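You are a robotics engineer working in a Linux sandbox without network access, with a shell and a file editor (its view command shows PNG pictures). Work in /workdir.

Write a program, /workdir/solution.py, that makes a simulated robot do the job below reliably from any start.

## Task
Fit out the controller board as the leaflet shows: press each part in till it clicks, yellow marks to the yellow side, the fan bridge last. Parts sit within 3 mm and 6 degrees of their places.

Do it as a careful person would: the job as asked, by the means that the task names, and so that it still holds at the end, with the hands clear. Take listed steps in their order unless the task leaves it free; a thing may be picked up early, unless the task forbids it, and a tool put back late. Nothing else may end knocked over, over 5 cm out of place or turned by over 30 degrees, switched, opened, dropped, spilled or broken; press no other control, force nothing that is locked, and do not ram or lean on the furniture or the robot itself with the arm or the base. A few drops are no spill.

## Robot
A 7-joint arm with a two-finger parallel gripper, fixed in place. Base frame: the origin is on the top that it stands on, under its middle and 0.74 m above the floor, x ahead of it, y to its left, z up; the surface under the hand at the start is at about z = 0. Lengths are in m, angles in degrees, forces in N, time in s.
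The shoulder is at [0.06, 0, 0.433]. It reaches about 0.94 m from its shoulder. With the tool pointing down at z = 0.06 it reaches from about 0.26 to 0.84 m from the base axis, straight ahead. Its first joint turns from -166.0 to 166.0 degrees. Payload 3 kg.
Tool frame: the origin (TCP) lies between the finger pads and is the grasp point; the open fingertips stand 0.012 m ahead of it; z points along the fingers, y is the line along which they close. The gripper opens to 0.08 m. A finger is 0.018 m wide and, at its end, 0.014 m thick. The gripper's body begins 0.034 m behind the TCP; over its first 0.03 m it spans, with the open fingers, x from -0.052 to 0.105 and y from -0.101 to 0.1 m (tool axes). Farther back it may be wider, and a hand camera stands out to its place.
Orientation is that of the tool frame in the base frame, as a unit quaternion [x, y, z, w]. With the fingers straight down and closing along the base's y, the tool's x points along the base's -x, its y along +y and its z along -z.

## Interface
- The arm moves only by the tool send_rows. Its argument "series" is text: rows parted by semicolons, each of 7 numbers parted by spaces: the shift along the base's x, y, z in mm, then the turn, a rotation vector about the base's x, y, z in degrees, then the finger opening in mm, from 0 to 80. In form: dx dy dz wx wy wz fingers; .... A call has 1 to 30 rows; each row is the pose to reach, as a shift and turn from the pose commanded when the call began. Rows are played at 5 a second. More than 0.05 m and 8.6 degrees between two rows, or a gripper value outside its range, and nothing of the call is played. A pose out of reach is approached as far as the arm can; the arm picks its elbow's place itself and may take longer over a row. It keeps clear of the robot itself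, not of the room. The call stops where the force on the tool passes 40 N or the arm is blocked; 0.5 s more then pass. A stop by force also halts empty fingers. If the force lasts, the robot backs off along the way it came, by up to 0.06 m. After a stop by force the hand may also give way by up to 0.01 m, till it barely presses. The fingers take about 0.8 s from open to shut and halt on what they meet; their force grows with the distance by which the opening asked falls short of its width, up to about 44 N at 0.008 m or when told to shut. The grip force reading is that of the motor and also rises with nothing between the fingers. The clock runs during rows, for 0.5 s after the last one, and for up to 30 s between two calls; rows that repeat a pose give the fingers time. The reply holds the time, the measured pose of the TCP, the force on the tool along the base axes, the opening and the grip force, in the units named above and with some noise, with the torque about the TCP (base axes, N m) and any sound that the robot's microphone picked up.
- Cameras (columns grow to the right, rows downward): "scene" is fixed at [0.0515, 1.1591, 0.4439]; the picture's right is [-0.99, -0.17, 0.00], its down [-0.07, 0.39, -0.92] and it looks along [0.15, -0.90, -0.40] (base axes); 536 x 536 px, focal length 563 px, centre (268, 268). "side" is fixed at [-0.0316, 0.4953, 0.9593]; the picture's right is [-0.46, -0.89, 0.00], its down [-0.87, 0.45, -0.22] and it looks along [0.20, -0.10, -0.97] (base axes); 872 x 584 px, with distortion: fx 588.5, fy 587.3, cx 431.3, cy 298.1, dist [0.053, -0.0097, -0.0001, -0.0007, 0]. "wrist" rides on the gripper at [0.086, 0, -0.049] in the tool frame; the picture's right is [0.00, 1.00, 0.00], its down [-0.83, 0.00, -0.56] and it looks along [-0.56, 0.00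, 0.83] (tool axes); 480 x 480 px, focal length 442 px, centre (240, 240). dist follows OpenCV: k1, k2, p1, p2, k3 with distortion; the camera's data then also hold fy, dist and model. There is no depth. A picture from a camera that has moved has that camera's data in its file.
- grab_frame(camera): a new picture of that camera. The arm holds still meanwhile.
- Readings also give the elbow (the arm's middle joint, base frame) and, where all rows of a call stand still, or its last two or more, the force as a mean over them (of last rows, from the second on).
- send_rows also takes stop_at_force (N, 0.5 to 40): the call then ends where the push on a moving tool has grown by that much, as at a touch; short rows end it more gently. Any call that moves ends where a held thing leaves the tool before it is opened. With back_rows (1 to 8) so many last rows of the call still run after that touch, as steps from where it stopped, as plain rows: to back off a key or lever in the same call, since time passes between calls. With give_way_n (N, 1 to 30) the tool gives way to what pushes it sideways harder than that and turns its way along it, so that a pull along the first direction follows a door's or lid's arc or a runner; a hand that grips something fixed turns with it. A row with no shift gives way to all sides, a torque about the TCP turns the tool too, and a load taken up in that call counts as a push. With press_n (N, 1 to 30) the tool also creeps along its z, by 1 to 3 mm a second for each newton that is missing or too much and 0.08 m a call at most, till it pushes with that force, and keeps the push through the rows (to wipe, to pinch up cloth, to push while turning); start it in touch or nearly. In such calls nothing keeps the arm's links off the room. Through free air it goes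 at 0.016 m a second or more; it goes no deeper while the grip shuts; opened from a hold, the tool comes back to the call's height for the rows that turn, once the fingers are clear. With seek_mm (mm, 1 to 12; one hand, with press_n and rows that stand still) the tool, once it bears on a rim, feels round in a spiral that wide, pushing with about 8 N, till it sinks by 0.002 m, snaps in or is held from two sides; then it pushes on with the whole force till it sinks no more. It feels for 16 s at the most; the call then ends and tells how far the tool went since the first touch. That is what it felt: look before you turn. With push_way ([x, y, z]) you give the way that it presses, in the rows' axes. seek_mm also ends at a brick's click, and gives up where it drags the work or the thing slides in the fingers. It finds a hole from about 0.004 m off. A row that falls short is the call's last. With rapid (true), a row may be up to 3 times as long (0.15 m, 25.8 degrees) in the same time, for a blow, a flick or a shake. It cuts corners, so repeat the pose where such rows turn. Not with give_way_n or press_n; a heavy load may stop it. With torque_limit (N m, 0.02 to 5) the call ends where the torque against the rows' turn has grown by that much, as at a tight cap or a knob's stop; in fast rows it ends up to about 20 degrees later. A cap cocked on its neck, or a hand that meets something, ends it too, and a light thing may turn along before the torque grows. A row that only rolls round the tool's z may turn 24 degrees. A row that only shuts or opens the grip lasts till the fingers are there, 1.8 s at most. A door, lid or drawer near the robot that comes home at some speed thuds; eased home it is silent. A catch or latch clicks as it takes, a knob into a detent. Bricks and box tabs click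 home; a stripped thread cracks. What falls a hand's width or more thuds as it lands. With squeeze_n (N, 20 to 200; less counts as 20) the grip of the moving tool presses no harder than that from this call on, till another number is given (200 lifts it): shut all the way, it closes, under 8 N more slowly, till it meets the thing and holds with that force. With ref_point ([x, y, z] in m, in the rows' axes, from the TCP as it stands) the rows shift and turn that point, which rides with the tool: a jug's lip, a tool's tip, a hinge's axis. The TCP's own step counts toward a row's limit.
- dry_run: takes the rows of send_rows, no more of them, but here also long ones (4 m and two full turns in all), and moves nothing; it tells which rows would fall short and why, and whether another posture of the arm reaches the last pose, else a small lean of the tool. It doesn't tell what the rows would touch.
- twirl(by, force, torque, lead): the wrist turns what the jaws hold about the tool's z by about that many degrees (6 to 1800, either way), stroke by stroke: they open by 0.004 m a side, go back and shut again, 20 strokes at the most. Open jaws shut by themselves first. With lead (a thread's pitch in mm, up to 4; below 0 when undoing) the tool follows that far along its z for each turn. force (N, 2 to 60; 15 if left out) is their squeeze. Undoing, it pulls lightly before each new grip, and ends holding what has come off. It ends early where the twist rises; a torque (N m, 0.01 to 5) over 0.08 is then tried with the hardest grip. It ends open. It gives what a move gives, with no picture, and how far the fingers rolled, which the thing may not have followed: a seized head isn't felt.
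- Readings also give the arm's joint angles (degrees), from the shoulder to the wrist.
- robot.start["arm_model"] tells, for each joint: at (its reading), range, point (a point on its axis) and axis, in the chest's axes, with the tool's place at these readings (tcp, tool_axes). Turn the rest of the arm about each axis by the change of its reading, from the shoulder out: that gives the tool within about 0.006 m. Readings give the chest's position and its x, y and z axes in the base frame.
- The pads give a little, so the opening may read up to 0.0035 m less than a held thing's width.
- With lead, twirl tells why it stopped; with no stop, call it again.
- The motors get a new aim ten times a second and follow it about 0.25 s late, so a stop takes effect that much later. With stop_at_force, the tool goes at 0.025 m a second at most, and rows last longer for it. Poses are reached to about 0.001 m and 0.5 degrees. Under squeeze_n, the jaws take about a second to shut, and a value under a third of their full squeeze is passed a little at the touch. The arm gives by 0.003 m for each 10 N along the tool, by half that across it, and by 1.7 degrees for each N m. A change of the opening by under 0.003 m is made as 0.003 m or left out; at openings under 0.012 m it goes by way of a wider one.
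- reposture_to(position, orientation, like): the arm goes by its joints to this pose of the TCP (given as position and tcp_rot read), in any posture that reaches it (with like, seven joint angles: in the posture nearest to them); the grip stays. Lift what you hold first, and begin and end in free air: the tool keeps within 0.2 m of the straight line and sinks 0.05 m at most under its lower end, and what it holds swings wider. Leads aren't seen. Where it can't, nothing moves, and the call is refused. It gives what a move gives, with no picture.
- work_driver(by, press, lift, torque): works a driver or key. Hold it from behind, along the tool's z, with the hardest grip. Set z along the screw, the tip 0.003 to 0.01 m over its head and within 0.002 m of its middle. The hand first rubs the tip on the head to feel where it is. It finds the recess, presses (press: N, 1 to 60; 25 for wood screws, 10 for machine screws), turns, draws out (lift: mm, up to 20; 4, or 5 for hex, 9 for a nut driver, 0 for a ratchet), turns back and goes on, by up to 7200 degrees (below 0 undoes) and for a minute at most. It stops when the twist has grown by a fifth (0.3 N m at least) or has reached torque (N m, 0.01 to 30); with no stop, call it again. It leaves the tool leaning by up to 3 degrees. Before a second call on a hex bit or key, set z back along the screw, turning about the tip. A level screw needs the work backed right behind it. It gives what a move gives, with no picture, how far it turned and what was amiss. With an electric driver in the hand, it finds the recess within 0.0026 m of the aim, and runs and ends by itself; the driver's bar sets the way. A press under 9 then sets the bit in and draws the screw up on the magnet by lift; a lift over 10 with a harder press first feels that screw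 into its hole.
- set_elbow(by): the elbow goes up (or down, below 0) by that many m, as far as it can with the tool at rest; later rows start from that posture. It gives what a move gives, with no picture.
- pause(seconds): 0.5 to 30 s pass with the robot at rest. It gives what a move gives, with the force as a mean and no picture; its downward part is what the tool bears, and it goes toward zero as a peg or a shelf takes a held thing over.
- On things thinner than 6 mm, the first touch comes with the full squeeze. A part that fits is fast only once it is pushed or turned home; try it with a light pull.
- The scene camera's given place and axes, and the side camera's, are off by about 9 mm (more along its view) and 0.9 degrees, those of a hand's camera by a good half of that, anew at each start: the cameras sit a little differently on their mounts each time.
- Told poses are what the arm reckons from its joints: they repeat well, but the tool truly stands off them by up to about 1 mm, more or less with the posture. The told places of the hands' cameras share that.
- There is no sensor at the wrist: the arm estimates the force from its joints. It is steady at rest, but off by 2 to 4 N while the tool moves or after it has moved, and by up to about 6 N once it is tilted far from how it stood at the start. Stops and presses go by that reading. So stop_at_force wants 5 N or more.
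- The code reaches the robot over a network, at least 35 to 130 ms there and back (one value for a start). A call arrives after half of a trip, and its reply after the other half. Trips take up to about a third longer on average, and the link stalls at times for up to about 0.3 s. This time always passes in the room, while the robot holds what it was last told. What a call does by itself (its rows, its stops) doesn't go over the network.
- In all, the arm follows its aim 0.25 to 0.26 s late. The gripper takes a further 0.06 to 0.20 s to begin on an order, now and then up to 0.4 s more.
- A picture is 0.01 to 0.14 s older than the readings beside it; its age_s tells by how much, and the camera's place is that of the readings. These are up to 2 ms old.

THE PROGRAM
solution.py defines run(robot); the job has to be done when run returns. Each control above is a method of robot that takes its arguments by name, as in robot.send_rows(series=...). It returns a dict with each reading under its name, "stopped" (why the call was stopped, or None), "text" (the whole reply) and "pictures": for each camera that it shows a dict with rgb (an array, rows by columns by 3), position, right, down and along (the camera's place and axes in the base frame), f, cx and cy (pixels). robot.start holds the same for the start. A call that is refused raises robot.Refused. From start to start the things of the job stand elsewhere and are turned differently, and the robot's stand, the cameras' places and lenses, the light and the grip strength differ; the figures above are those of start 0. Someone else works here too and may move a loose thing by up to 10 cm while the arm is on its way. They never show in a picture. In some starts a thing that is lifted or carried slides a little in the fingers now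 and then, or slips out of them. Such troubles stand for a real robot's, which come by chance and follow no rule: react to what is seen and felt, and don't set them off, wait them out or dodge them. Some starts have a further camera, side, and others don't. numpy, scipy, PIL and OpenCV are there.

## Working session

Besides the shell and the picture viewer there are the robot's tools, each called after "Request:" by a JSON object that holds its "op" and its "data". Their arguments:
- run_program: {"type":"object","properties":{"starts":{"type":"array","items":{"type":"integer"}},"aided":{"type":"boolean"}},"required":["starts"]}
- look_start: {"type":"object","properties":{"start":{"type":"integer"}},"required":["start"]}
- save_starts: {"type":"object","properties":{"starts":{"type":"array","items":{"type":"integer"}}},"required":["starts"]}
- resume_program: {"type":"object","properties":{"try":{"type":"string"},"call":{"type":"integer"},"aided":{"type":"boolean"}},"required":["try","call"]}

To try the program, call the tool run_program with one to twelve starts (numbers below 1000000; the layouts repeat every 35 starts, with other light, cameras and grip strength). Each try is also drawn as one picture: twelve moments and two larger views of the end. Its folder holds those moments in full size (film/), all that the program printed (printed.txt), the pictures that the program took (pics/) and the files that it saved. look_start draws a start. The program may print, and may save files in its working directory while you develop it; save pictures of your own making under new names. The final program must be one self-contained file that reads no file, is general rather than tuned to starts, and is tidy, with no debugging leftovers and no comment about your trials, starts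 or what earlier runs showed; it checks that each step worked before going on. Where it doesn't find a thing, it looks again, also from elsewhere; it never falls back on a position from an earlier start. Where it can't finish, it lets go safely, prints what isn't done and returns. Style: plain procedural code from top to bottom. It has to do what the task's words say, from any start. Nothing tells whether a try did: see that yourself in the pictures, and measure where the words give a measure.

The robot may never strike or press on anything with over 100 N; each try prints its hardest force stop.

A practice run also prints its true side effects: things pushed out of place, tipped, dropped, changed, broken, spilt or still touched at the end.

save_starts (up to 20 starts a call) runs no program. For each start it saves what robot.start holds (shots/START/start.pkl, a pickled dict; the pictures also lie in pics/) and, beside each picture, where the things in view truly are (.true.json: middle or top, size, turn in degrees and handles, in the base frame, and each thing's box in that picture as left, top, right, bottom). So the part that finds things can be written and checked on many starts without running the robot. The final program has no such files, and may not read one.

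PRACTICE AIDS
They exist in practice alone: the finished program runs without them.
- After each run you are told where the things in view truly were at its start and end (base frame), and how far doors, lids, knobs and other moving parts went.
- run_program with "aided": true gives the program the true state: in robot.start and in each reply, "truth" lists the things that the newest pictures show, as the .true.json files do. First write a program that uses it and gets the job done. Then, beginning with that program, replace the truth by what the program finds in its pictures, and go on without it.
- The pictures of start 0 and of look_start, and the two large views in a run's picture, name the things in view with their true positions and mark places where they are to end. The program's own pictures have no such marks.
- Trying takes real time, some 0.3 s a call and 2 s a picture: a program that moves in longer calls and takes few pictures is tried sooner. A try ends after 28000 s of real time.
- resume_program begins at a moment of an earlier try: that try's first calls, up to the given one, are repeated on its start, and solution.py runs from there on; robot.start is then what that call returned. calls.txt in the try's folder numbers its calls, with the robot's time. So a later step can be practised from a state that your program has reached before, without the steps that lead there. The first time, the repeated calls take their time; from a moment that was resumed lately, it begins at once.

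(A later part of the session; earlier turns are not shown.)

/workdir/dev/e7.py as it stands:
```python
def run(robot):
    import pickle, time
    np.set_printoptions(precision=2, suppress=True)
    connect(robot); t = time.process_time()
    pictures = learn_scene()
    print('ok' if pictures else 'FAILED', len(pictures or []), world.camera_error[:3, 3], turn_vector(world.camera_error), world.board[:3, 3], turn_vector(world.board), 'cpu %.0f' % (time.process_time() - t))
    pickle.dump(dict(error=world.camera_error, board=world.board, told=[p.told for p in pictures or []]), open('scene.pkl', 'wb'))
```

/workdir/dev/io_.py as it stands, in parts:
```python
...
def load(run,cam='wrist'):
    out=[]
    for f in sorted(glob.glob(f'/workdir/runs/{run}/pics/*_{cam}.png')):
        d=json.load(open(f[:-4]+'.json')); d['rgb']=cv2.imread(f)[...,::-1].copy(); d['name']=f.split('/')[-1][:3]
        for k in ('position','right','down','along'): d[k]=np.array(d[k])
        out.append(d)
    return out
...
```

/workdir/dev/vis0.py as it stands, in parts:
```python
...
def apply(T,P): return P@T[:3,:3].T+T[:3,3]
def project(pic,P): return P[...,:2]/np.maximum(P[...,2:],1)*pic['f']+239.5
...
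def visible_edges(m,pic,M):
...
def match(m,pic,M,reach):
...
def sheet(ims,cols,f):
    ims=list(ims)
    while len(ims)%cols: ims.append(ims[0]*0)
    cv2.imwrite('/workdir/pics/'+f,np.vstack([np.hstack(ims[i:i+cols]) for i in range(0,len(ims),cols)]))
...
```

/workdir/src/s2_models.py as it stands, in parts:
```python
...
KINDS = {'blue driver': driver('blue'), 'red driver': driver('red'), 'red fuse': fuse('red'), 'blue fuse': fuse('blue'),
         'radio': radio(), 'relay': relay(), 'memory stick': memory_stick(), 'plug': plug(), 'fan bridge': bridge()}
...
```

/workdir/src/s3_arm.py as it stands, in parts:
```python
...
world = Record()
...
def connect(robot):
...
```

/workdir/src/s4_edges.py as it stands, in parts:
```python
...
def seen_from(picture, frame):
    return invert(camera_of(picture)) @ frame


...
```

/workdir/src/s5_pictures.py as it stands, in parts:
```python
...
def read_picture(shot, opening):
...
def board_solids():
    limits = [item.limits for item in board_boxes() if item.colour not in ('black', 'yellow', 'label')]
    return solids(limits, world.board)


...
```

```bash
cd /workdir; cat src/s3*.py src/s4*.py
```

```text
# --------------------------------------------------------------------------------------------------- arm and obstacles

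world = Record()
CAMERA = pose(np.array([[0, 1, 0], [-0.8265, 0, -0.563], [-0.563, 0, 0.8265]]).T, (85.1, 0, -48.4))
HAND_BODY = solids([(-22, 22, -102, 102, -104, -34), (-32, 32, -102, 102, -104, -60), (-53, -20, -19, 19, -95, -46.3),
                    (70, 99.5, -18, 18, -70, -53), (20, 105, -18, 18, -110, -62), (-65, 65, -75, 75, -160, -104),
                    (-58, 58, -58, 58, -290, -160)])
STAND = solids([(-210, 153, -148, 228, 45, 110), (-100, 150, -120, 120, 100, 500)])
TABLE = solids([(-2000, 2000, -2000, 2000, -100, 0)])


def fingers(opening):
    half = opening / 2
    return solids([(-9, 9, half, half + 15, -7, 12), (-9, 9, -half - 15, -half, -7, 12),
                   (-11, 11, half + 5, half + 26, -34, -7), (-11, 11, -half - 26, -half - 5, -34, -7)])


def hand(opening):
    return joined(fingers(opening), HAND_BODY)


def part_solids(part, frame=None):
    return solids(part.kind.body + part.kind.pins, part.pose if frame is None else frame)


def obstacles(without=None):
    """Everything that the hand has to keep clear of, in the base frame."""
    return joined(TABLE, STAND, *world.furniture, *[part_solids(part) for part in world.parts if part is not without])


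def tool_pose(heading, tilt):
    """The tool pointing down with its camera towards the heading, then tilted so that the camera rises."""
    return spin(z=heading) @ spin(180) @ spin(y=tilt)


def forward(joints):
    """Tool poses for rows of joint angles, with the joints' points and axes."""
    arm, frame, points, axes = world.arm, pose(position=np.zeros((len(joints), 3))), [], []
    for angles, point, axis in zip((joints - arm.at).T, arm.points, arm.axes):
        points.append(apply(frame, point))
        axes.append(frame[:, :3, :3] @ axis)
        rotation = turn(angles[:, None] * axis)
        frame = frame @ pose(rotation, point - rotation @ point)
    return frame @ arm.tool, np.stack(points, 1), np.stack(axes, 1)


def inverse(targets):
    """Joint angles for tool poses, with the elbow up as far as the joints allow, and whether each pose is reached."""
    bearing = np.degrees(np.arctan2(targets[:, 1, 3], targets[:, 0, 3] - world.arm.points[0, 0]))
    heading = np.degrees(np.arctan2(targets[:, 1, 0] + targets[:, 0, 1], targets[:, 0, 0] - targets[:, 1, 1]))
    joints = np.tile([0, 25, 0, 120, 0, 55, 0.0], (len(targets), 1))
    joints[:, 0], joints[:, 6] = bearing, (405 - heading + bearing) % 360 - 225
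    low, high = world.arm.range.T + [[5], [-5]]
    for step in range(36):
        frames, points, axes = forward(joints)
        error = np.c_[(targets - frames)[:, :3, 3] / 5, turn_vector(targets @ invert(frames))]
        error *= np.minimum(1, 25 / (length(error)[:, None] + 1e-9))
        slopes = np.concatenate([np.radians(np.cross(axes, frames[:, None, :3, 3] - points)) / 5, axes], 2)
        free = slopes * np.where((joints <= low) | (joints >= high), 0.02, 1)[..., None]
        relax = -0.3 * joints * (np.arange(7) == 2) * (step < 27)
        wanted = error - (relax[..., None] * slopes).sum(1)
        change = free @ np.linalg.solve(np.swapaxes(free, 1, 2) @ slopes + 0.002 * np.eye(6), wanted[..., None])
        joints = np.clip(joints + relax + change[..., 0], low, high)
    return joints, length(error) < 0.1


def forearm_clearance(joints):
    _, points, _ = forward(joints)
    elbow, wrist = points[:, 3], points[:, 5]
    frames = pose(frame_along((elbow - wrist) / length(elbow - wrist)[:, None]), wrist)
    return clearance(frames, solids([(-65, 65, -65, 65, -65, 300)]), joined(TABLE, *world.furniture))


def reachable(targets):
    """Which tool poses the arm can take without its forearm meeting anything, and its joint angles there."""
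    if not len(targets):
        return np.zeros(0, bool), np.zeros((0, 7))
    joints, reached = inverse(targets)
    return reached & (forearm_clearance(joints) > 5), joints


def tool_now():
    return pose(Rotation.from_quat(world.reply['tcp_rot']).as_matrix(), 1000 * np.array(world.reply['position']))


def joints_now():
    return np.array(world.reply['joint angles'])


def rows_text(start, poses, opening):
    rows = np.c_[(poses - start)[:, :3, 3], turn_vector(poses @ invert(start)), np.full(len(poses), opening)]
    return ';'.join(' '.join(f'{value:.3f}' for value in row) for row in rows)


def follow(poses, opening=None, **options):
    """Takes the tool through the poses. False if a call was stopped or fell short."""
    start, world.opening = tool_now(), world.opening if opening is None else opening
    while len(poses):
        count = min(30, np.argmax(np.r_[angle_between(poses, start) > 170, True]))
        world.reply = world.robot.send_rows(series=rows_text(start, poses[:count], world.opening), **options)
        if world.reply['stopped'] or 'out of reach' in world.reply['text']:
            return False
        start, poses = poses[count - 1], poses[count:]
    return True


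def straight(start, end, step=40.0):
    offset, rotation = (end - start)[:3, 3], turn_vector(end @ invert(start))
    count = max(1, int(np.ceil(max(length(offset) / step, length(rotation) / 7.5))))
    share = np.arange(1, count + 1)[:, None] / count
    return pose(turn(share * rotation) @ start[:3, :3], start[:3, 3] + share * offset)


def move(target, step=40.0, opening=None, **options):
    return follow(straight(tool_now(), target, step), opening, **options)


def set_fingers(opening, **options):
    """Moves the fingers with the tool at rest and returns the opening that they come to."""
    follow(np.array([tool_now()] * 2), opening, **options)
    return 1000 * world.reply['gripper_width']


def swing(start, end, first, last):
    """The tool's way from start to end as the joints turn from first to last, no lower than its ends."""
    share = np.linspace(0, 1, 240)[:, None]
    joints = first + share * (last - first)
    frames = forward(joints)[0]
    frames[:, :3, 3] += (1 - share) * (start - frames[0])[:3, 3]
    frames[:, 2, 3] = np.maximum(frames[:, 2, 3], min(start[2, 3], end[2, 3]))
    effort = np.maximum(length(np.diff(frames[:, :3, 3], axis=0)) / 40, angle_between(frames[1:], frames[:-1]) / 6.8)
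    count = max(1, int(np.ceil(effort.sum())))
    index = 1 + np.searchsorted(np.cumsum(effort), effort.sum() * np.arange(1, count) / count)
    return np.concatenate([frames[index], end[None]]), np.concatenate([joints[index], last[None]])


def route(start, first, end, last, body):
    """A clear way between two poses: direct if possible, else raised or by way of a place high over the board."""
    blocks, best = obstacles(world.held), (-np.inf, None)
    for rise, inward in ((0, 0), (50, 0), (80, 0.4), (130, 0.3), (150, 0.7), (220, 1)):
        stops = np.array([start, end])
        stops[:, :3, 3] += inward * (world.board - stops)[:, :3, 3] * [1, 1, 0] + [0, 0, rise]
        stops[:, 2, 3] = np.minimum(stops[:, 2, 3], max(start[2, 3], end[2, 3], 300))
        if rise:
            joints, reached = inverse(stops)
            joints[:, 6] += 360 * np.round((np.array([first[6], last[6]]) - joints[:, 6]) / 360)
            if not reached.all():
                continue
            legs = [swing(start, stops[0], first, joints[0]), swing(*stops, *joints),
                    swing(stops[1], end, joints[1], last)]
        else:
            legs = [swing(start, end, first, last)]
        poses, joints = joined(*legs)
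        gap = min(clearance(poses, body, blocks).min(), forearm_clearance(joints).min())
        if gap > best[0] + 1:
            best = gap, poses
        if gap > 8:
            break
    return best[1]


def travel(target, opening=None):
    """Goes through free air to the target. False if the arm doesn't get there."""
    joints = inverse(target[None])[0][0]
    body = hand(max(world.opening, opening or 0))
    if world.held:
        body = joined(body, part_solids(world.held, world.held.in_hand))
    if follow(route(tool_now(), joints_now(), target, joints, body), opening):
        return True
    if not world.reply['stopped'] or 'blocked' in world.reply['stopped']:
        return repose(target, joints)
    return False


def repose(target, joints):
    """Takes the tool to a pose near by in the planned posture of the arm."""
    if length((target - tool_now())[:3, 3]) > 150 or angle_between(target, tool_now()) > 60:
        return False
    try:
        world.reply = world.robot.reposture_to(position=list(target[:3, 3] / 1000), like=list(joints),
                                               orientation=list(Rotation.from_matrix(target[:3, :3]).as_quat()))
    except world.robot.Refused:
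        return False
    return not world.reply['stopped']


def in_reach(poses):
    """Asks the robot whether it can go through these poses from where it is."""
    return 'would fall short' not in world.robot.dry_run(series=rows_text(tool_now(), poses, world.opening))


def connect(robot):
    model, chest = robot.start['arm_model'], 1000 * np.array(robot.start['chest position'])
    axes = np.array(model['axis'])
    world.arm = Record(at=np.array(model['at']), range=np.array(model['range']), axes=axes / length(axes)[:, None],
                       points=1000 * np.array(model['point']) + chest,
                       tool=pose(Rotation.from_matrix(np.array(model['tool_axes']).T).as_matrix(),
                                 1000 * np.array(model['tcp']) + chest))
    world.robot, world.reply, world.opening = robot, robot.start, 80
    world.board, world.camera_error, world.furniture, world.parts, world.held = tool_now(), np.eye(4), [], [], None


# ------------------------------------------------------------------------------------------- fitting models to edges

def project(picture, points):
    return points[..., :2] / np.maximum(points[..., 2:], 1) * picture.focal + picture.centre


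def camera_of(picture):
    return picture.told @ world.camera_error


def seen_from(picture, frame):
    return invert(camera_of(picture)) @ frame


def paint(image, picture, boxes, value):
    """Fills the outlines of boxes, given by their corners in the camera's frame."""
    for corners in boxes:
        ahead, behind = corners[corners[:, 2] > 10], corners[corners[:, 2] <= 10]
        if len(ahead):
            share = (ahead[:, None, 2:] - 10) / (ahead[:, None, 2:] - behind[:, 2:])
            cut = (ahead[:, None] + share * (behind - ahead[:, None])).reshape(-1, 3)
            outline = cv2.convexHull(np.round(project(picture, np.vstack([ahead, cut])) * 4).astype(np.int32))
            cv2.fillConvexPoly(image, outline, value, shift=2)


def visible_edges(model, picture, frame):
    """The edge points that should show in the picture: their numbers, pixels and normals."""
    points = apply(frame, model.edges)
    pixels = project(picture, points)
    column, row = np.clip(pixels, 0, len(picture.hidden) - 1).astype(int).T
    index = np.nonzero((points[:, 2] > 30) & (picture.hidden[row, column] == 0))[0]
    points, pixels = points[index], pixels[index]
    tangents = project(picture, points + 0.1 * model.ways[index] @ frame[:3, :3].T) - pixels
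    normals = tangents[:, ::-1] * [1, -1] / (length(tangents)[:, None] + 1e-9)
    sides = [np.c_[(pixels + side * normals - picture.centre) / picture.focal, np.ones(len(index))] @ frame[:3, :3]
             for side in (-0.7, 0.7)]
    depths, boxes, faces = np.stack([cast(model, invert(frame)[:3, 3], rays) for rays in sides], 1)
    colours = np.where(boxes < 0, -1, model.colours[boxes.astype(int)])
    differ = (colours[0] != colours[1]) | (faces[0] != faces[1]) | (abs(depths[0] - depths[1]) > 2)
    shown = (boxes == model.owners[index]).any(0) & (abs(depths.min(0) - points[:, 2]) < 1.4) & differ
    return index[shown], pixels[shown], normals[shown]


def match_edges(model, picture, frame, reach):
    """Looks across each of the model's edges, about reach pixels far, for the edge in the picture."""
    index, pixels, normals = visible_edges(model, picture, frame)
    if not len(index):
        return Record(picture=picture, points=np.zeros((0, 3)), pixels=pixels, normals=normals, weights=np.zeros(0))
    steps = np.arange(-np.ceil(2.5 * reach) - 1.5, np.ceil(2.5 * reach) + 1.6, 0.5)
    samples = (pixels[:, None] + steps[:, None] * normals[:, None]).astype(np.float32)
    profile = cv2.remap(picture.image, samples, None, cv2.INTER_LINEAR, borderMode=cv2.BORDER_REPLICATE)
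    slope = length(profile[:, 2:] - profile[:, :-2])
    strength = (slope / (slope + 0.06 * length(profile[:, 1:-1]) + 5))[:, 1:-1] ** 2
    peaks = (slope[:, 1:-1] >= slope[:, 2:]) & (slope[:, 1:-1] > slope[:, :-2])
    merit = peaks * strength * np.exp(-0.5 * (steps[2:-2] / reach) ** 2)
    each, best = np.arange(len(index)), merit.argmax(1)
    before, top, after = (slope[each, best + i] for i in range(3))
    offsets = steps[best + 2] + np.clip(0.25 * (before - after) / np.minimum(before - 2 * top + after, -1e-6), -1, 1)
    return Record(picture=picture, points=model.edges[index], pixels=pixels + offsets[:, None] * normals,
                  normals=normals, weights=strength[each, best] * (merit.max(1) > 0.01))


def solve(matches, frames_of, values, spread, reach):
    """One robust least-squares step. frames_of(values) gives the model's pose in each camera, and the values are
    expected within spread of zero. Returns the values and a quality from 0 to about 0.5."""
    def misses(trial):
        return np.concatenate([((project(m.picture, apply(frame, m.points)) - m.pixels) * m.normals).sum(1)
                               for m, frame in zip(matches, frames_of(trial))])

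    weights, miss = np.concatenate([m.weights for m in matches]), misses(values)
    slopes = np.stack([(misses(values + 1e-3 * unit) - miss) / 1e-3 for unit in np.eye(len(values))], 1)
    prior, step = np.asarray(spread, float) ** -2, np.zeros(len(values))
    for _ in range(4):
        trust = weights / (1 + ((miss + slopes @ step) / (0.6 * reach)) ** 2) ** 2 / reach
        step = -np.linalg.solve(slopes.T @ (trust[:, None] * slopes) + np.diag(prior),
                                slopes.T @ (trust * miss) + prior * values)
    return values + step, (weights * np.exp(-((miss + slopes @ step) / 1.0) ** 2)).sum() / (len(weights) + 10)


def fit_edges(model, pictures, frame, spread, reaches, pivot=np.eye(4)):
    """Moves a model about a pivot, by about spread in the pivot's axes, till its edges lie on those in the pictures."""
    seen, back = [seen_from(picture, frame @ pivot) for picture in pictures], invert(pivot)

    def frames_of(trial):
        return np.array(seen) @ (nudge(trial) @ back)

    values, quality = np.zeros(6), 0
    for reach in reaches:
        matches = [match_edges(model, picture, at, reach) for picture, at in zip(pictures, frames_of(values))]
        values, quality = solve(matches, frames_of, values, spread, reach)
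    return frame @ pivot @ nudge(values) @ back, quality


def slide_onto_edges(model, picture, frame, radius):
    """Slides a model across the picture, by up to radius pixels, to where its edges agree best with those seen."""
    across, down = (cv2.Sobel(picture.image, cv2.CV_32F, *order, scale=0.125) for order in ((1, 0), (0, 1)))
    tensor = np.dstack([(across * across).sum(2), (across * down).sum(2), (down * down).sum(2)])
    tensor /= (tensor[..., 0] + tensor[..., 2] + (0.06 * length(picture.image) + 5) ** 2)[..., None]
    tensor = np.pad(cv2.GaussianBlur(tensor, (0, 0), 1.2), ((radius, radius), (radius, radius), (0, 0)))
    seen = seen_from(picture, frame)
    _, pixels, normals = visible_edges(model, picture, seen)
    merit = np.zeros((2 * radius + 1, 2 * radius + 1))
    for (column, row), (x, y) in zip(np.round(pixels).astype(int), normals):
        merit += tensor[row:row + 2 * radius + 1, column:column + 2 * radius + 1] @ [x * x - y * y, 4 * x * y, y * y - x * x]
    row, column = np.degrees((np.array(np.unravel_index(merit.argmax(), merit.shape)) - radius) / picture.focal)
    return camera_of(picture) @ spin(-row, column) @ seen
```

```bash
cd /workdir; cat src/s5*.py dev/e7.py; cat dev/io_.py dev/vis0.py dev/c1.py
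```

```text
# ------------------------------------------------------------------------------------- taking pictures, finding the board

BOARD = make_model(board_boxes(), 2.5)


def read_picture(shot, opening):
    axes = Rotation.from_matrix(np.array([shot['right'], shot['down'], shot['along']]).T).as_matrix()
    picture = Record(told=pose(axes, 1000 * np.array(shot['position'])), focal=shot['f'], evidence=None,
                     centre=np.array([shot['cx'], shot['cy']]) - 0.5, hidden=np.zeros(shot['rgb'].shape[:2], np.uint8),
                     image=cv2.GaussianBlur(shot['rgb'].astype(np.float32), (0, 0), 0.7))
    picture.tool = picture.told @ invert(CAMERA)
    paint(picture.hidden, picture, apply(seen_from(picture, picture.tool), box_corners(fingers(opening))), 1)
    picture.hidden = cv2.dilate(picture.hidden, np.ones((9, 9)), borderValue=1)
    return picture


def take_picture():
    return read_picture(world.robot.grab_frame(camera='wrist')['pictures']['wrist'], 1000 * world.reply['gripper_width'])


def look_at(point, distances, taken=(), apart=30, tilts=(34, 17, 0, 50), headings=np.arange(0, 360, 20), slant=1.0):
    """A picture of a point from a pose that is quickly reached, looks down steeply (as far as slant asks for that) and
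    looks in another direction than the pictures already taken. None if there is no such pose."""
    distance, tilt, heading = grid(distances, tilts, headings)
    poses = pose(position=point) @ tool_pose(heading, tilt) @ pose(CAMERA[:3, :3]) @ shift(z=-distance) @ invert(CAMERA)
    sight = (poses @ CAMERA)[:, :3, 2]
    cost = 3 * slant * abs(tilt - tilts[0]) + 2 * abs(distance - distances[0])
    for picture in taken:
        cost = cost + 12 * np.maximum(0, apart - np.degrees(np.arccos(np.clip(sight @ picture.told[:3, 2], -1, 1))))
    clear = clearance(poses, hand(80), obstacles(), 12) >= 12
    poses, cost = poses[clear], cost[clear]
    able, joints = reachable(poses)
    cost = cost + abs(joints - joints_now()).max(1, initial=0) + 2 * np.maximum(0, abs(joints[:, 2]) - 15)
    for index in np.nonzero(able)[0][np.argsort(cost[able])][:9:2]:
        if travel(poses[index], 80):
            return take_picture()
    return None


def on_level(picture, pixels, height):
    """Where the rays through these pixels meet a level plane."""
    camera = camera_of(picture)
    rays = np.c_[(pixels - picture.centre) / picture.focal, np.ones(len(pixels))] @ camera[:3, :3].T
    return camera[:3, 3] + rays * (height - camera[2, 3]) / np.minimum(rays[:, 2:], -0.05)


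def green_patches(picture):
    """Large green patches as they would lie at the controller's height: middle, heading and sizes, largest first."""
    red, green, blue = np.moveaxis(cv2.blur(picture.image, (3, 3)) + 8, 2, 0)
    mask = ((green > 1.2 * red) & (green > 1.03 * blue)).astype(np.uint8)
    outlines = cv2.findContours(cv2.morphologyEx(mask, cv2.MORPH_CLOSE, np.ones((5, 5))), cv2.RETR_EXTERNAL,
                                cv2.CHAIN_APPROX_SIMPLE)[0]
    patches = []
    for outline in sorted(outlines, key=cv2.contourArea, reverse=True)[:4]:
        middle, size, heading = cv2.minAreaRect(on_level(picture, outline[:, 0], PCB_TOP)[:, :2].astype(np.float32))
        if min(size) > 30 and 250 < length(middle) < 900:
            patches.append(Record(middle=np.r_[middle, 0], heading=heading + 90 * (size[1] > size[0]),
                                  misfit=abs(max(size) - 204) + abs(min(size) - 126)))
    return sorted(patches, key=lambda patch: patch.misfit)


def board_in(picture, guess, radius=24):
    """The board's pose as this one picture shows it, and the quality of the fit."""
    guess = slide_onto_edges(BOARD, picture, guess, radius)
    return fit_edges(BOARD, [picture], guess, [6, 6, 6, 1, 1, 1.5], [4, 3, 2, 1.5, 1])


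def find_board():
    """Looks down from high up, ever farther to both sides, till the controller is recognised. Gives that picture."""
    start = np.degrees(np.arctan2(*tool_now()[1::-1, 3]))
    move(shift(z=max(0, 340 - tool_now()[2, 3])) @ tool_now())
    bearings = np.clip(start, -60, 60) + np.array([0, 40, -40, 80, -80, 120, -120])
    for radius, bearing in zip(*grid((480, 620), bearings[abs(bearings) < 130])):
        picture = look_at(turn([0, 0, bearing]) @ [radius, 0, 0], (480,), tilts=(34, 25), slant=5)
        for _ in range(3):
            patches = green_patches(picture) if picture else []
            if not patches:
                break
            if patches[0].misfit < 25:
                fits = [board_in(picture, pose(turn([0, 0, patches[0].heading + way]), patches[0].middle), 10)
                        for way in (0, 180)]
                frame, quality = max(fits, key=lambda fit: fit[1])
                if quality > 0.25:
                    world.board = frame
                    return picture
            if length((patches[0].middle - picture.told[:3, 3])[:2]) < 30:
                break
            picture = look_at(patches[0].middle, (480,), tilts=(34, 25), slant=5)
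    return None


def calibrate(picture, matches):
    """Adds a picture of the board to those matched so far, and finds from them all how the camera really sits on the
    hand and where the board lies."""
    frame, quality = board_in(picture, world.board)
    if quality < 0.2:
        return
    matches.append(match_edges(BOARD, picture, seen_from(picture, frame), 1))
    level = pose(turn([0, 0, turn_vector(world.board)[2]]), world.board[:3, 3] * [1, 1, 0])
    values = np.r_[world.camera_error[:3, 3], turn_vector(world.camera_error), np.zeros(6)]
    for reach in (40, 20, 8, 3, 1.5, 1):
        values, _ = solve(matches, lambda v: [invert(m.picture.told @ nudge(v)) @ level @ nudge(v[6:]) for m in matches],
                          values, [6, 6, 6, 0.6, 0.6, 0.6, 20, 20, 0.3, 0.05, 0.05, 3], reach)
    world.camera_error, world.board = nudge(values), level @ nudge(values[6:])


def board_solids():
    limits = [item.limits for item in board_boxes() if item.colour not in ('black', 'yellow', 'label')]
    return solids(limits, world.board)


def overview():
    """Overlapping pictures of the kit and the table round it, from its nearer end on."""
    points = apply(world.board, [(x, 20, 0) for x in (-330, -200, -70, 60, 190, 300)])
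    if length(points[-1] - tool_now()[:3, 3]) < length(points[0] - tool_now()[:3, 3]):
        points = points[::-1]
    headings = turn_vector(world.board)[2] + np.array([0, 90, 180, 270, 20, 70, 110, 160, 200, 250, 290, 340])
    pictures = [look_at(point, (400, 360, 320), tilts=(34, 22, 46, 10), headings=headings, slant=3) for point in points]
    return [picture for picture in pictures if picture]


def learn_scene():
    """Finds the board and calibrates the camera on it. Gives the pictures of the overview, or None."""
    matches, picture = [], find_board()
    if not picture:
        return None
    calibrate(picture, matches)
    world.furniture = [board_solids(), leaflet_solids(world.board @ shift(y=150), 320)]
    pictures, close = overview(), []
    for _ in range(3):
        picture = look_at(apply(world.board, (0, 0, PCB_TOP)), (210,), close, 55, tilts=(0,))
        close += [picture] if picture else []
    for picture in pictures + close:
        calibrate(picture, matches)
    world.furniture[0] = board_solids()
    return pictures if len(matches) > 3 else None


def leaflet_solids(foot, half_width):
    return solids([(-half_width, half_width, 0, 200, 0, 285)], foot @ spin(-19))


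def run(robot):
    import pickle, time
    np.set_printoptions(precision=2, suppress=True)
    connect(robot); t = time.process_time()
    pictures = learn_scene()
    print('ok' if pictures else 'FAILED', len(pictures or []), world.camera_error[:3, 3], turn_vector(world.camera_error), world.board[:3, 3], turn_vector(world.board), 'cpu %.0f' % (time.process_time() - t))
    pickle.dump(dict(error=world.camera_error, board=world.board, told=[p.told for p in pictures or []]), open('scene.pkl', 'wb'))
import glob,json,cv2,numpy as np
from scipy.spatial.transform import Rotation as Rot
np.set_printoptions(precision=2,suppress=True,linewidth=200)
def load(run,cam='wrist'):
    out=[]
    for f in sorted(glob.glob(f'/workdir/runs/{run}/pics/*_{cam}.png')):
        d=json.load(open(f[:-4]+'.json')); d['rgb']=cv2.imread(f)[...,::-1].copy(); d['name']=f.split('/')[-1][:3]
        for k in ('position','right','down','along'): d[k]=np.array(d[k])
        out.append(d)
    return out
def prep(V,he,bp=(240,370),byaw=-90):
    B=Rot.from_euler('z',byaw,degrees=True).as_matrix()
    for v in V:
        R=Rot.from_matrix(np.array([v['right'],v['down'],v['along']]).T).as_matrix(); p=v['position']*1000+R@he[:3]
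        R=R@Rot.from_rotvec(he[3:],degrees=True).as_matrix()
        v['R']=B.T@R; v['p']=B.T@(p-[bp[0],bp[1],0])
    return V
def proj(v,P):
    q=(P-v['p'])@v['R']; return q[...,:2]/q[...,2:]*v['f']+239.5
def ortho(V,z,u0,u1,v0,v1,s,gam=0.6):
    U,W=np.meshgrid(np.arange(u0,u1,1/s),np.arange(v1,v0,-1/s)); P=np.stack([U,W,U*0+z],-1)
    out=np.zeros(U.shape+(3,),np.uint8); best=np.full(U.shape,1e9)
    for v in V:
        uv=proj(v,P).astype(np.float32); im=cv2.remap(v['rgb'][...,::-1].copy(),uv[...,0],uv[...,1],cv2.INTER_CUBIC)
        d=np.hypot(U-v['p'][0],W-v['p'][1]); d[(uv.min(-1)<0)|(uv.max(-1)>479)|((uv[...,1]>345)&(abs(uv[...,0]-240)>140))|(((P-v['p'])@v['R'])[...,2]<10)]=1e9
        out[d<best]=im[d<best]; best=np.minimum(best,d)
    out=(255*(out/255.)**gam).astype(np.uint8)
    for u in range(-400,400,10):
        if u0<=u<u1: out[::4,int((u-u0)*s)]=(255,0,255); cv2.putText(out,str(u),(int((u-u0)*s)+1,12),0,0.38,(0,0,0),1)
        if v0<u<=v1: out[int((v1-u)*s),::4]=(255,0,255); cv2.putText(out,str(u),(0,int((v1-u)*s)-1),0,0.38,(0,0,0),1)
    return out
import pickle
def dataset(run):
    V=load(run)[1:]; log,tr=pickle.load(open(f'/workdir/runs/{run}/log.pkl','rb'))
    V=V[len(V)-len(log):]
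    for v,l in zip(V,log): v['what'],v['t']=l
    return V,tr
import numpy as np, cv2
from scipy.spatial.transform import Rotation
np.set_printoptions(precision=2,suppress=True,linewidth=200)
def rot(v): return Rotation.from_rotvec(v,degrees=True).as_matrix()
def rotvec(R): return Rotation.from_matrix(R).as_rotvec(degrees=True)
def pose(R=np.eye(3),p=(0,0,0)):
    T=np.eye(4); T[:3,:3]=R; T[:3,3]=p; return T
inv=np.linalg.inv
def nudge(x): return pose(rot(x[3:6]),x[:3])
def apply(T,P): return P@T[:3,:3].T+T[:3,3]
def project(pic,P): return P[...,:2]/np.maximum(P[...,2:],1)*pic['f']+239.5
def make_model(rows,step=1.2):
    b=np.array([r[1:7] for r in rows],float); lo,hi=b[:,0::2],b[:,1::2]
    box,frac,axis=[],[],[]
    for i,r in enumerate(rows):
        if len(r)>7: continue
        for a in range(3):
            n=int(round((hi-lo)[i,a]/step))
            if (hi-lo)[i,a]<1.4: continue
            n=max(n,1)
            for s in (0,1):
                for t in (0,1):
                    if (s==0 and (hi-lo)[i,(a+1)%3]<0.3) or (t==0 and (hi-lo)[i,(a+2)%3]<0.3): continue
                    f=np.zeros((n,3)); f[:,a]=(np.arange(n)+0.5)/n; f[:,(a+1)%3]=s; f[:,(a+2)%3]=t
                    box+=[i]*n; frac.append(f); axis+=[a]*n
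    box=np.array(box); frac=np.vstack(frac)
    names=sorted({r[0] for r in rows})
    return dict(lo=lo,hi=hi,colour=np.array([names.index(r[0]) for r in rows]),box=box,frac=frac,edge=lo[box]+frac*(hi-lo)[box],way=np.eye(3)[axis])
def cast(m,eye,rays):
    k=(1/np.where(abs(rays)<1e-9,1e-9,rays)).astype(np.float32)[:,None]
    a=(m['lo']-eye).astype(np.float32)*k; b=(m['hi']-eye).astype(np.float32)*k
    near=np.minimum(a,b); t=near.max(2); t[(t>np.maximum(a,b).min(2))|(t<=0)]=np.inf
    i=t.argmin(1); n=np.arange(len(rays)); d=t[n,i]
    return d,np.where(np.isfinite(d),i,-1),near[n,i].argmax(1)
def visible_edges(m,pic,M):
    P=apply(M,m['edge']); uv=project(pic,P)
    ok=(P[:,2]>30)&(uv.min(1)>6)&(uv.max(1)<473)
    if 'mask' in pic and not m.get('finger'):
        u=np.clip(uv,0,479).astype(int); ok&=~pic['mask'][u[:,1],u[:,0]]
    i=np.nonzero(ok)[0]; P=P[i]; uv=uv[i]
    t=project(pic,P+0.1*m['way'][i]@M[:3,:3].T)-uv; n=t[:,::-1]*[1,-1]/(np.linalg.norm(t,axis=1,keepdims=True)+1e-9)
    eye=inv(M)[:3,3]; side=[]
    for s in (-0.7,0.7):
        rays=np.c_[(uv+s*n-239.5)/pic['f'],np.ones(len(i))]@M[:3,:3]
        side.append(cast(m,eye,rays))
    (d0,b0,f0),(d1,b1,f1)=side
    own=(b0==m['box'][i])|(b1==m['box'][i])
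    c0=np.where(b0<0,-1,m['colour'][b0]); c1=np.where(b1<0,-1,m['colour'][b1])
    with np.errstate(invalid='ignore'):
        ok=own&(np.minimum(d0,d1)>P[:,2]-1.2)&((c0!=c1)|(f0!=f1)|(abs(d0-d1)>2))&(np.minimum(d0,d1)<P[:,2]+1.5)
    return i[ok],uv[ok],n[ok]
def match(m,pic,M,reach):
    i,uv,n=visible_edges(m,pic,M)
    if not len(i): return i,uv,n,np.zeros(0)
    s=np.arange(-np.ceil(2.5*reach)-1.5,np.ceil(2.5*reach)+1.6,0.5)
    q=(uv[:,None]+s[:,None]*n[:,None]).astype(np.float32)
    c=cv2.remap(pic['smooth'],q[...,0],q[...,1],cv2.INTER_LINEAR,borderMode=cv2.BORDER_REPLICATE)
    g=np.linalg.norm(c[:,2:]-c[:,:-2],axis=2); s=s[1:-1]
    lum=np.linalg.norm(c[:,1:-1],axis=2)
    peak=(g[:,1:-1]>=g[:,2:])&(g[:,1:-1]>g[:,:-2])
    st=g[:,1:-1]/(g[:,1:-1]+0.06*lum[:,1:-1]+5)
    sc=peak*st**2*np.exp(-0.5*(s[1:-1]/reach)**2); j=sc.argmax(1)+1; r=np.arange(len(i))
    a,b,c=g[r,j-1],g[r,j],g[r,j+1]
    off=s[j]+0.25*(a-c)/np.minimum(a-2*b+c,-1e-6)
    w=(st[r,j-1]**2)*(sc.max(1)>0.01)
    return i,uv+np.clip(off,-50,50)[:,None]*n,n,w
def fit(pairs,place,x,sd,reaches,shape=None,x0=None):
    x=np.array(x,float); x0=x.copy() if x0 is None else x0; sd=np.array(sd,float)
    for reach in reaches:
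        ms=shape(x,True) if shape else [m for m,p in pairs]
        found=[match(m,p,M,reach) for m,(_,p),M in zip(ms,pairs,place(x))]
        def miss(y):
            mm=shape(y,ms) if shape else ms
            return np.concatenate([((project(p,apply(M,m['edge'][i]))-uv)*n).sum(1) for m,(_,p),M,(i,uv,n,w) in zip(mm,pairs,place(y),found)])
        w0=np.concatenate([f[3] for f in found]); r=miss(x)
        J=np.stack([(miss(x+1e-3*e)-r)/1e-3 for e in np.eye(len(x))],1); d=np.zeros(len(x))
        for _ in range(4):
            w=w0/(1+((r+J@d)/(0.6*reach))**2)**2/reach
            d=-np.linalg.solve(J.T@(w[:,None]*J)+np.diag(sd**-2),J.T@(w*r)+(x-x0)/sd**2)
        x=x+d
    r=r+J@d
    return x,(w0*np.exp(-0.5*(r/0.7)**2)).mean(),np.sqrt(np.diag(inv(J.T@(w[:,None]*J)+np.diag(sd**-2))))
def prep_pic(v):
    R=Rotation.from_matrix(np.array([v['right'],v['down'],v['along']]).T).as_matrix()
    v['told']=pose(R,v['position']*1000); v['smooth']=cv2.GaussianBlur(v['rgb'].astype(np.float32),(0,0),0.7)
    m=np.zeros((480,480),bool); m[345:,:110]=True; m[345:,385:]=True; v['mask']=m
    return v
def overlay(m,pic,M,sc=3,half=None,centre=None):
    im=(255*(pic['rgb'][...,::-1]/255.)**0.7).astype(np.uint8); i,uv,n=visible_edges(m,pic,M)
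    o=np.zeros(2)
    if half:
        c=project(pic,apply(M,(m['lo'].min(0)+m['hi'].max(0))/2 if centre is None else np.array(centre))); o=np.round(c)-half
        im=cv2.warpAffine(im,np.float32([[1,0,-o[0]],[0,1,-o[1]]]),(2*half,2*half))
    im=cv2.resize(im,None,fx=sc,fy=sc,interpolation=cv2.INTER_CUBIC)
    for p in (uv-o+0.5)*sc-0.5: cv2.circle(im,tuple(np.round(p*16).astype(int)),12,(255,0,255),-1,cv2.LINE_AA,4)
    return im
def sheet(ims,cols,f):
    ims=list(ims)
    while len(ims)%cols: ims.append(ims[0]*0)
    cv2.imwrite('/workdir/pics/'+f,np.vstack([np.hstack(ims[i:i+cols]) for i in range(0,len(ims),cols)]))
def reshape(m,rows):
    b=np.array([r[1:7] for r in rows],float); lo,hi=b[:,0::2],b[:,1::2]
    return {**m,'lo':lo,'hi':hi,'edge':lo[m['box']]+m['frac']*(hi-lo)[m['box']]}
import pickle,sys
from io_ import dataset
COLOUR_NAMES='blue red green purple orange yellow gold white black slate navy metal kit table dark pcb label'.split()
for f in ('s1_geometry','s2_models','s4_edges'): exec(open(f'../src/{f}.py').read())
np.set_printoptions(precision=2,suppress=True,linewidth=200)
import m3
world=Record(); cal=pickle.load(open('cal.pkl','rb')); Ts=pickle.load(open('poses2.pkl','rb')); I=m3.items()
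BM=make_model(board_boxes(),2.5); data={c:[] for c in COLOUR_NAMES}
def pic(v):
    p=Record(told=pose(Rotation.from_matrix(np.array([v['right'],v['down'],v['along']]).T).as_matrix(),v['position']*1000),image=cv2.GaussianBlur(v['rgb'].astype(np.float32),(0,0),0.7),focal=v['f'],centre=np.array([239.5,239.5]),hidden=np.zeros((480,480),np.uint8))
    p.hidden[345:,:115]=1; p.hidden[345:,380:]=1; return p
def static(p,B):
    lab=np.full((480,480),COLOUR_NAMES.index('table'),np.uint8); C=apply(seen_from(p,B),BM.corners)
    for c,k in zip(C,BM.colours): paint(lab,p,[c],int(k))
    return lab
rng=np.random.default_rng(0)
for ri,run in enumerate(cal):
    world.camera_error=nudge(cal[run][0]); B=cal[run][1]; V,tr=dataset(run)
    sv=[pic(v) for v in V if v['what']=='survey']; white=np.median(np.vstack([p.image[(static(p,B)==12)&(p.hidden==0)] for p in sv]),0); print(run,white)
    feat=lambda c:(lambda l:np.c_[l[:,0]-l[:,1],l[:,2]-l[:,1],l.mean(1)])(np.log(c/white+0.06))
    for v in V:
        p=pic(v); lab=static(p,B); er=(cv2.erode(lab,np.ones((5,5)))==cv2.dilate(lab,np.ones((5,5))))&(p.hidden==0)
        for c in ('kit','table','dark','pcb'):
            px=p.image[(lab==COLOUR_NAMES.index(c))&er]
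            if len(px)>500: data[c].append(np.c_[feat(px[rng.integers(len(px),size=100)]),np.full(100,ri)])
    for it,T in zip(I,Ts):
        if it[0]!=run: continue
        name=[k for k in KINDS if all(w in it[1]['name'] for w in k.split())][0]; m=make_model(KINDS[name].boxes,1.2); ps=[pic(v) for v in it[3]]
        T,q=fit_edges(m,ps,T,[2,2,2,5,5,5],[4,3,2,1.5,1]); print(name,round(q,2),end='; ')
        if q<0.17: continue
        for p in ps:
            M=seen_from(p,T); uv=project(p,apply(M,m.corners.reshape(-1,3))); a,b=np.clip(uv.min(0),0,479).astype(int),np.clip(uv.max(0),0,479).astype(int)
            x,y=grid(np.arange(a[0],b[0]),np.arange(a[1],b[1])); d,k,_=cast(m,invert(M)[:3,3],np.c_[(np.c_[x,y]-239.5)/p.focal,np.ones(len(x))]@M[:3,:3])
            lab=np.full((480,480),255,np.uint8); lab[y,x]=np.where(k<0,255,m.colours[k]); er=(cv2.erode(lab,np.ones((2,2)))==cv2.dilate(lab,np.ones((2,2))))&(p.hidden==0)
            for c in set(m.colours):
                px=p.image[(lab==c)&er]
                if len(px)>30: data[COLOUR_NAMES[c]].append(np.c_[feat(px[rng.integers(len(px),size=150)]),np.full(150,ri)])
    print()
ims=[]
for c,d in data.items():
    if not d: continue
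    d=np.vstack(d); print(c,len(d),[np.percentile(d[:,i],[5,50,95]) for i in range(3)])
    im=np.full((260,400,3),255,np.uint8)
    for j,(ox,i,k) in enumerate(((100,0,1),(300,None,2))):
        cv2.line(im,(ox,0),(ox,260),(200,200,200)); cv2.line(im,(0,130),(400,130),(200,200,200))
    for r in d[rng.permutation(len(d))]:
        col=[(255,0,0),(0,160,0),(0,0,255)][int(r[3])]
        cv2.circle(im,(int(100+r[0]*70),int(130-r[1]*70)),0,col); cv2.circle(im,(int(300+(r[1]-r[0])*60),int(130-r[2]*70)),0,col)
    cv2.putText(im,c,(3,14),0,.55,(0,0,0)); cv2.rectangle(im,(0,0),(399,259),(0,0,0)); ims.append(im)
import vis0; vis0.sheet(ims,4,'a.png'); pickle.dump(data,open('coldata.pkl','wb'))
```

View /workdir/start0/pics/000_side.png

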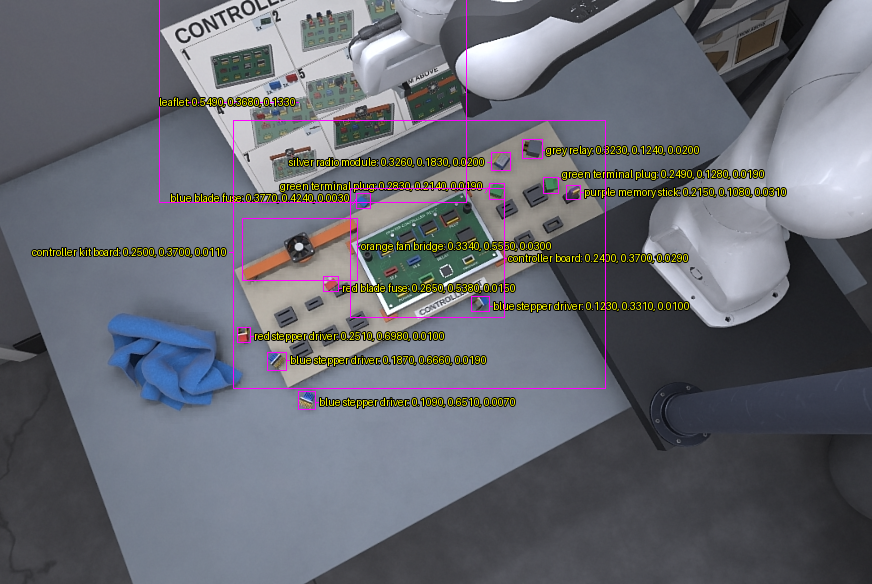

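```bash
cd /workdir; ls runs; ls runs/014_start25 runs/014_start25/pics; head -c 2500 all.txt; ls shots/25 shots/25/pics; cat dev/mock.py
```

```text
003_start3
004_start0
005_start0
006_start0
007_start2
008_start0
008_start29
008_start3
008_start7
009_start0
009_start29
009_start3
010_start0
010_start29
010_start3
011_start2
012_start0
013_start0
014_start13
014_start21
014_start25
014_start26
014_start27
014_start30
014_start32
014_start4
runs/014_start25:
calls.txt
film
film.png
pics
printed.txt
scene.pkl
solution.py

runs/014_start25/pics:
000_scene.json
000_scene.png
000_side.json
000_side.png
000_wrist.json
000_wrist.png
003_wrist.json
003_wrist.png
006_wrist.json
006_wrist.png
008_wrist.json
008_wrist.png
011_wrist.json
011_wrist.png
013_wrist.json
013_wrist.png
015_wrist.json
015_wrist.png
018_wrist.json
018_wrist.png
020_wrist.json
020_wrist.png
022_wrist.json
022_wrist.png
025_wrist.json
025_wrist.png
029_wrist.json
029_wrist.png
--- 0 15
   blue stepper driver [0.187, 0.666, 0.019] [0.02, 0.015, 0.022] 113.0 103 [0.009, 0.029] 
   blue stepper driver [0.123, 0.331, 0.01] [0.02, 0.015, 0.022] -85.0 105 [-0.003, 0.022] 
   blue stepper driver [0.109, 0.651, 0.007] [0.02, 0.015, 0.022] 40.0 103 [-0.003, 0.017] 
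   red stepper driver [0.251, 0.698, 0.01] [0.02, 0.015, 0.022] 162.0 105 [-0.003, 0.022] 
   red blade fuse [0.265, 0.538, 0.015] [0.019, 0.005, 0.02] -80.0 90 [0.012, 0.017] 
   blue blade fuse [0.377, 0.424, 0.003] [0.019, 0.005, 0.02] -156.0 90 [0.0, 0.005] 
   grey relay [0.323, 0.124, 0.02] [0.023, 0.016, 0.029] -41.0 90 [0.012, 0.028] 
   silver radio module [0.326, 0.183, 0.02] [0.025, 0.022, 0.016] 118.0 0 [0.012, 0.028] 
   green terminal plug [0.283, 0.214, 0.019] [0.021, 0.013, 0.021] -137.0 90 [0.012, 0.025] 
   green terminal plug [0.249, 0.128, 0.019] [0.021, 0.013, 0.021] 162.0 90 [0.012, 0.025] 
   purple memory stick [0.215, 0.108, 0.031] [0.017, 0.008, 0.036] -90.0 0 [0.014, 0.049] 
   orange fan bridge [0.334, 0.555, 0.03] [0.198, 0.046, 0.032] -90.0 0 [0.014, 0.046] 
   leaflet [0.549, 0.368, 0.133] [0.42, 0.193, 0.265] -90.0 0 [0.0, 0.265] 
   controller board [0.24, 0.37, 0.029] [0.216, 0.14, 0.034] -90.0 0 [0.012, 0.046] 
   controller kit board [0.25, 0.37, 0.011] [0.6, 0.22, 0.022] -90.0 0 [0.0, 0.022] 
--- 1 14
   blue stepper driver [0.603, 0.523, 0.019] [0.02, 0.015, 0.022] 56.0 103 [0.009, 0.029] 
   blue stepper driver [0.568, 0.422, 0.019] [0.02, 0.015, 0.022] 168.0 102 [0.01, 0.029] 
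   blue stepper driver [0.384, 0.323, 0.019] [0.02, 0.015, 0.022] 28.0 103 [0.009, 0.029] 
   red stepper driver [0.42, 0.361, 0.019] [0.02, 0.015, 0.022] -63.0 103 [0.009, 0.029] 
   red blade fuse [0.735, 0.326, 0.003] [0.019, 0.005, 0.02] -114.0 90 [0.0, 0.005] 
   blue blade fuse [0.597, 0.198, 0.003] [0.019, 0.005, 0.02] -63.0 90 [0.0, 0.005] 
   grey relay [0.408, 0.065, 0.02] [0.023, 0.016, 0.029] 12.0 90 [0.012, 0.028] 
   silver radio module [0.375, 0.107, 0.02] [0.025, 0.022, 0.016] -109.0 0 [0.012, 0.028] 
   green terminal plug [0.337, 0.077, 0.019] [0.021, 0.013, 0.021] 177.0 90 [0.012, 0.025] 
   green terminal plug [0.284, 0.042, 0.019] [0.021, 0.013, 0.021] -3.0 90 [0.012, 0.025] 
   purple memory stick [0.264, 0.101, 0.031] [0.017, 0.008, 0.036] -135.0 0 [0.014, 0.049] 
   orange fan bridge [0.664, 0.333, 0.03] [0.198, 0.046, 0.032] -135.0 0 [0.014, 0.046] 
   controller board [0.467, 0.269, 0.029] [0.216, 0.14, 0.034] -135.0 0 [0.012, 0.046] 
   cshots/25:
pics
start.pkl

shots/25/pics:
000_scene.json
000_scene.png
000_scene.true.json
000_side.json
000_side.png
000_side.true.json
000_wrist.json
000_wrist.png
000_wrist.true.json
import sys,pickle,runpy,numpy as np,types
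G=runpy.run_path('/workdir/solution.py'); G=G['run'].__globals__
st=pickle.load(open('/workdir/shots/0/start.pkl','rb'))
class M:
    Refused=Exception
    def __init__(s): s.start=st; s.n=0
    def send_rows(s,series,**k):
        r=np.array([x.split() for x in series.split(';')],float); T=G['tool_now']()
        P=G['pose'](G['turn'](r[:,3:6])@T[:3,:3],T[:3,3]+r[:,:3]); A=np.concatenate([T[None],P])
        assert len(r)<=30 and G['length'](np.diff(A[:,:3,3],axis=0)).max()<50 and G['angle_between'](A[1:],A[:-1]).max()<8.6
        q,ok=G['inverse'](P); print(len(r),ok.all(),P[-1,:3,3].round(),q[-1].round())
        return {'position':P[-1,:3,3]/1000,'tcp_rot':G['Rotation'].from_matrix(P[-1,:3,:3]).as_quat(),'stopped':None,'joint angles':q[-1],'text':'','gripper_width':r[-1,6]/1000}
    def grab_frame(s,camera):
        from io_ import load
        s.n+=1; return {'pictures':{'wrist':load('010_start0')[[2,1,3,4,5,6,7,8,9,10,11][s.n-1]]}}
G['run'](M())
```

```bash
cd /workdir/dev; cat > lib.py <<'EOF'
import glob,pickle,re,sys,time,os
for _f in sorted(glob.glob('/workdir/src/s*.py')): exec(compile(open(_f).read(),_f,'exec'))
from io_ import load,dataset
import vis0
np.set_printoptions(precision=2,suppress=True,linewidth=200)
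def truth(layout):
    blk=open('/workdir/all.txt').read().split('--- ')[1+layout%35].split('\n')[1:]; out=[]
    for l in blk:
        m=re.match(r'\s*(.*?) (\[.*?\]) (\[.*?\]) (\S+) (\S+) (\[.*?\])',l)
        if m: out.append(Record(name=m[1],p=1000*np.array(eval(m[2])),yaw=float(m[4]),tilt=float(m[5]),kind=([k for k in KINDS if all(w in m[1] for w in k.split())]+[None])[0]))
    return out
def setup(n):
    connect(Record(start=pickle.load(open(f'/workdir/shots/{n%35}/start.pkl','rb'))))
def survey_set(run):
    n=int(run.split('start')[1]); setup(n); s=pickle.load(open(f'/workdir/runs/{run}/scene.pkl','rb'))
    world.camera_error,world.board=s['error'],s['board']; P=[read_picture(v,80) for v in load(run)]
    world.furniture=[board_solids()]
    return [p for p in P if any(abs(p.told-t).max()<0.3 for t in s['told'])],truth(n),P
def bgr(p,g=0.7): return (255*(np.clip(p.image,0,255)[...,::-1]/255.)**g).astype(np.uint8).copy()
def draw(im,p,model,T,col=(255,0,255),sc=1,o=(0,0)):
    for q in visible_edges(model,p,seen_from(p,T))[1]: cv2.circle(im,tuple(np.round(((q-o+0.5)*sc-0.5)*16).astype(int)),10,col,-1,cv2.LINE_AA,4)
def crop(p,model,T,mm=24,size=200,pt=None,edges=True):
    c=apply(seen_from(p,T),(model.low.min(0)+model.high.max(0))/2 if pt is None else pt); half=mm*p.focal/max(c[2],30); o=project(p,c)-half; sc=size/2/half
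    im=cv2.warpAffine(bgr(p),np.float32([[sc,0,(0.5-o[0])*sc-0.5],[0,sc,(0.5-o[1])*sc-0.5]]),(size,size),flags=cv2.INTER_CUBIC)
    if edges: draw(im,p,model,T,sc=sc,o=o)
    return im
def text(im,s,y=12): cv2.putText(im,s,(2,y),0,0.42,(0,0,0),3); cv2.putText(im,s,(2,y),0,0.42,(255,255,255),1); return im
R14=sorted(os.path.basename(f) for f in glob.glob('/workdir/runs/014_*'))
EOF
cat > t3.py <<'EOF'
from lib import *
ims=[]
for r in ['014_start25','014_start32']:
    P,T,_=survey_set(r); ims+=[cv2.resize(bgr(p),(320,320),interpolation=cv2.INTER_AREA) for p in P]
vis0.sheet(ims,4,'a.png')
EOF
python t3.py
```

```text
(no output)
```

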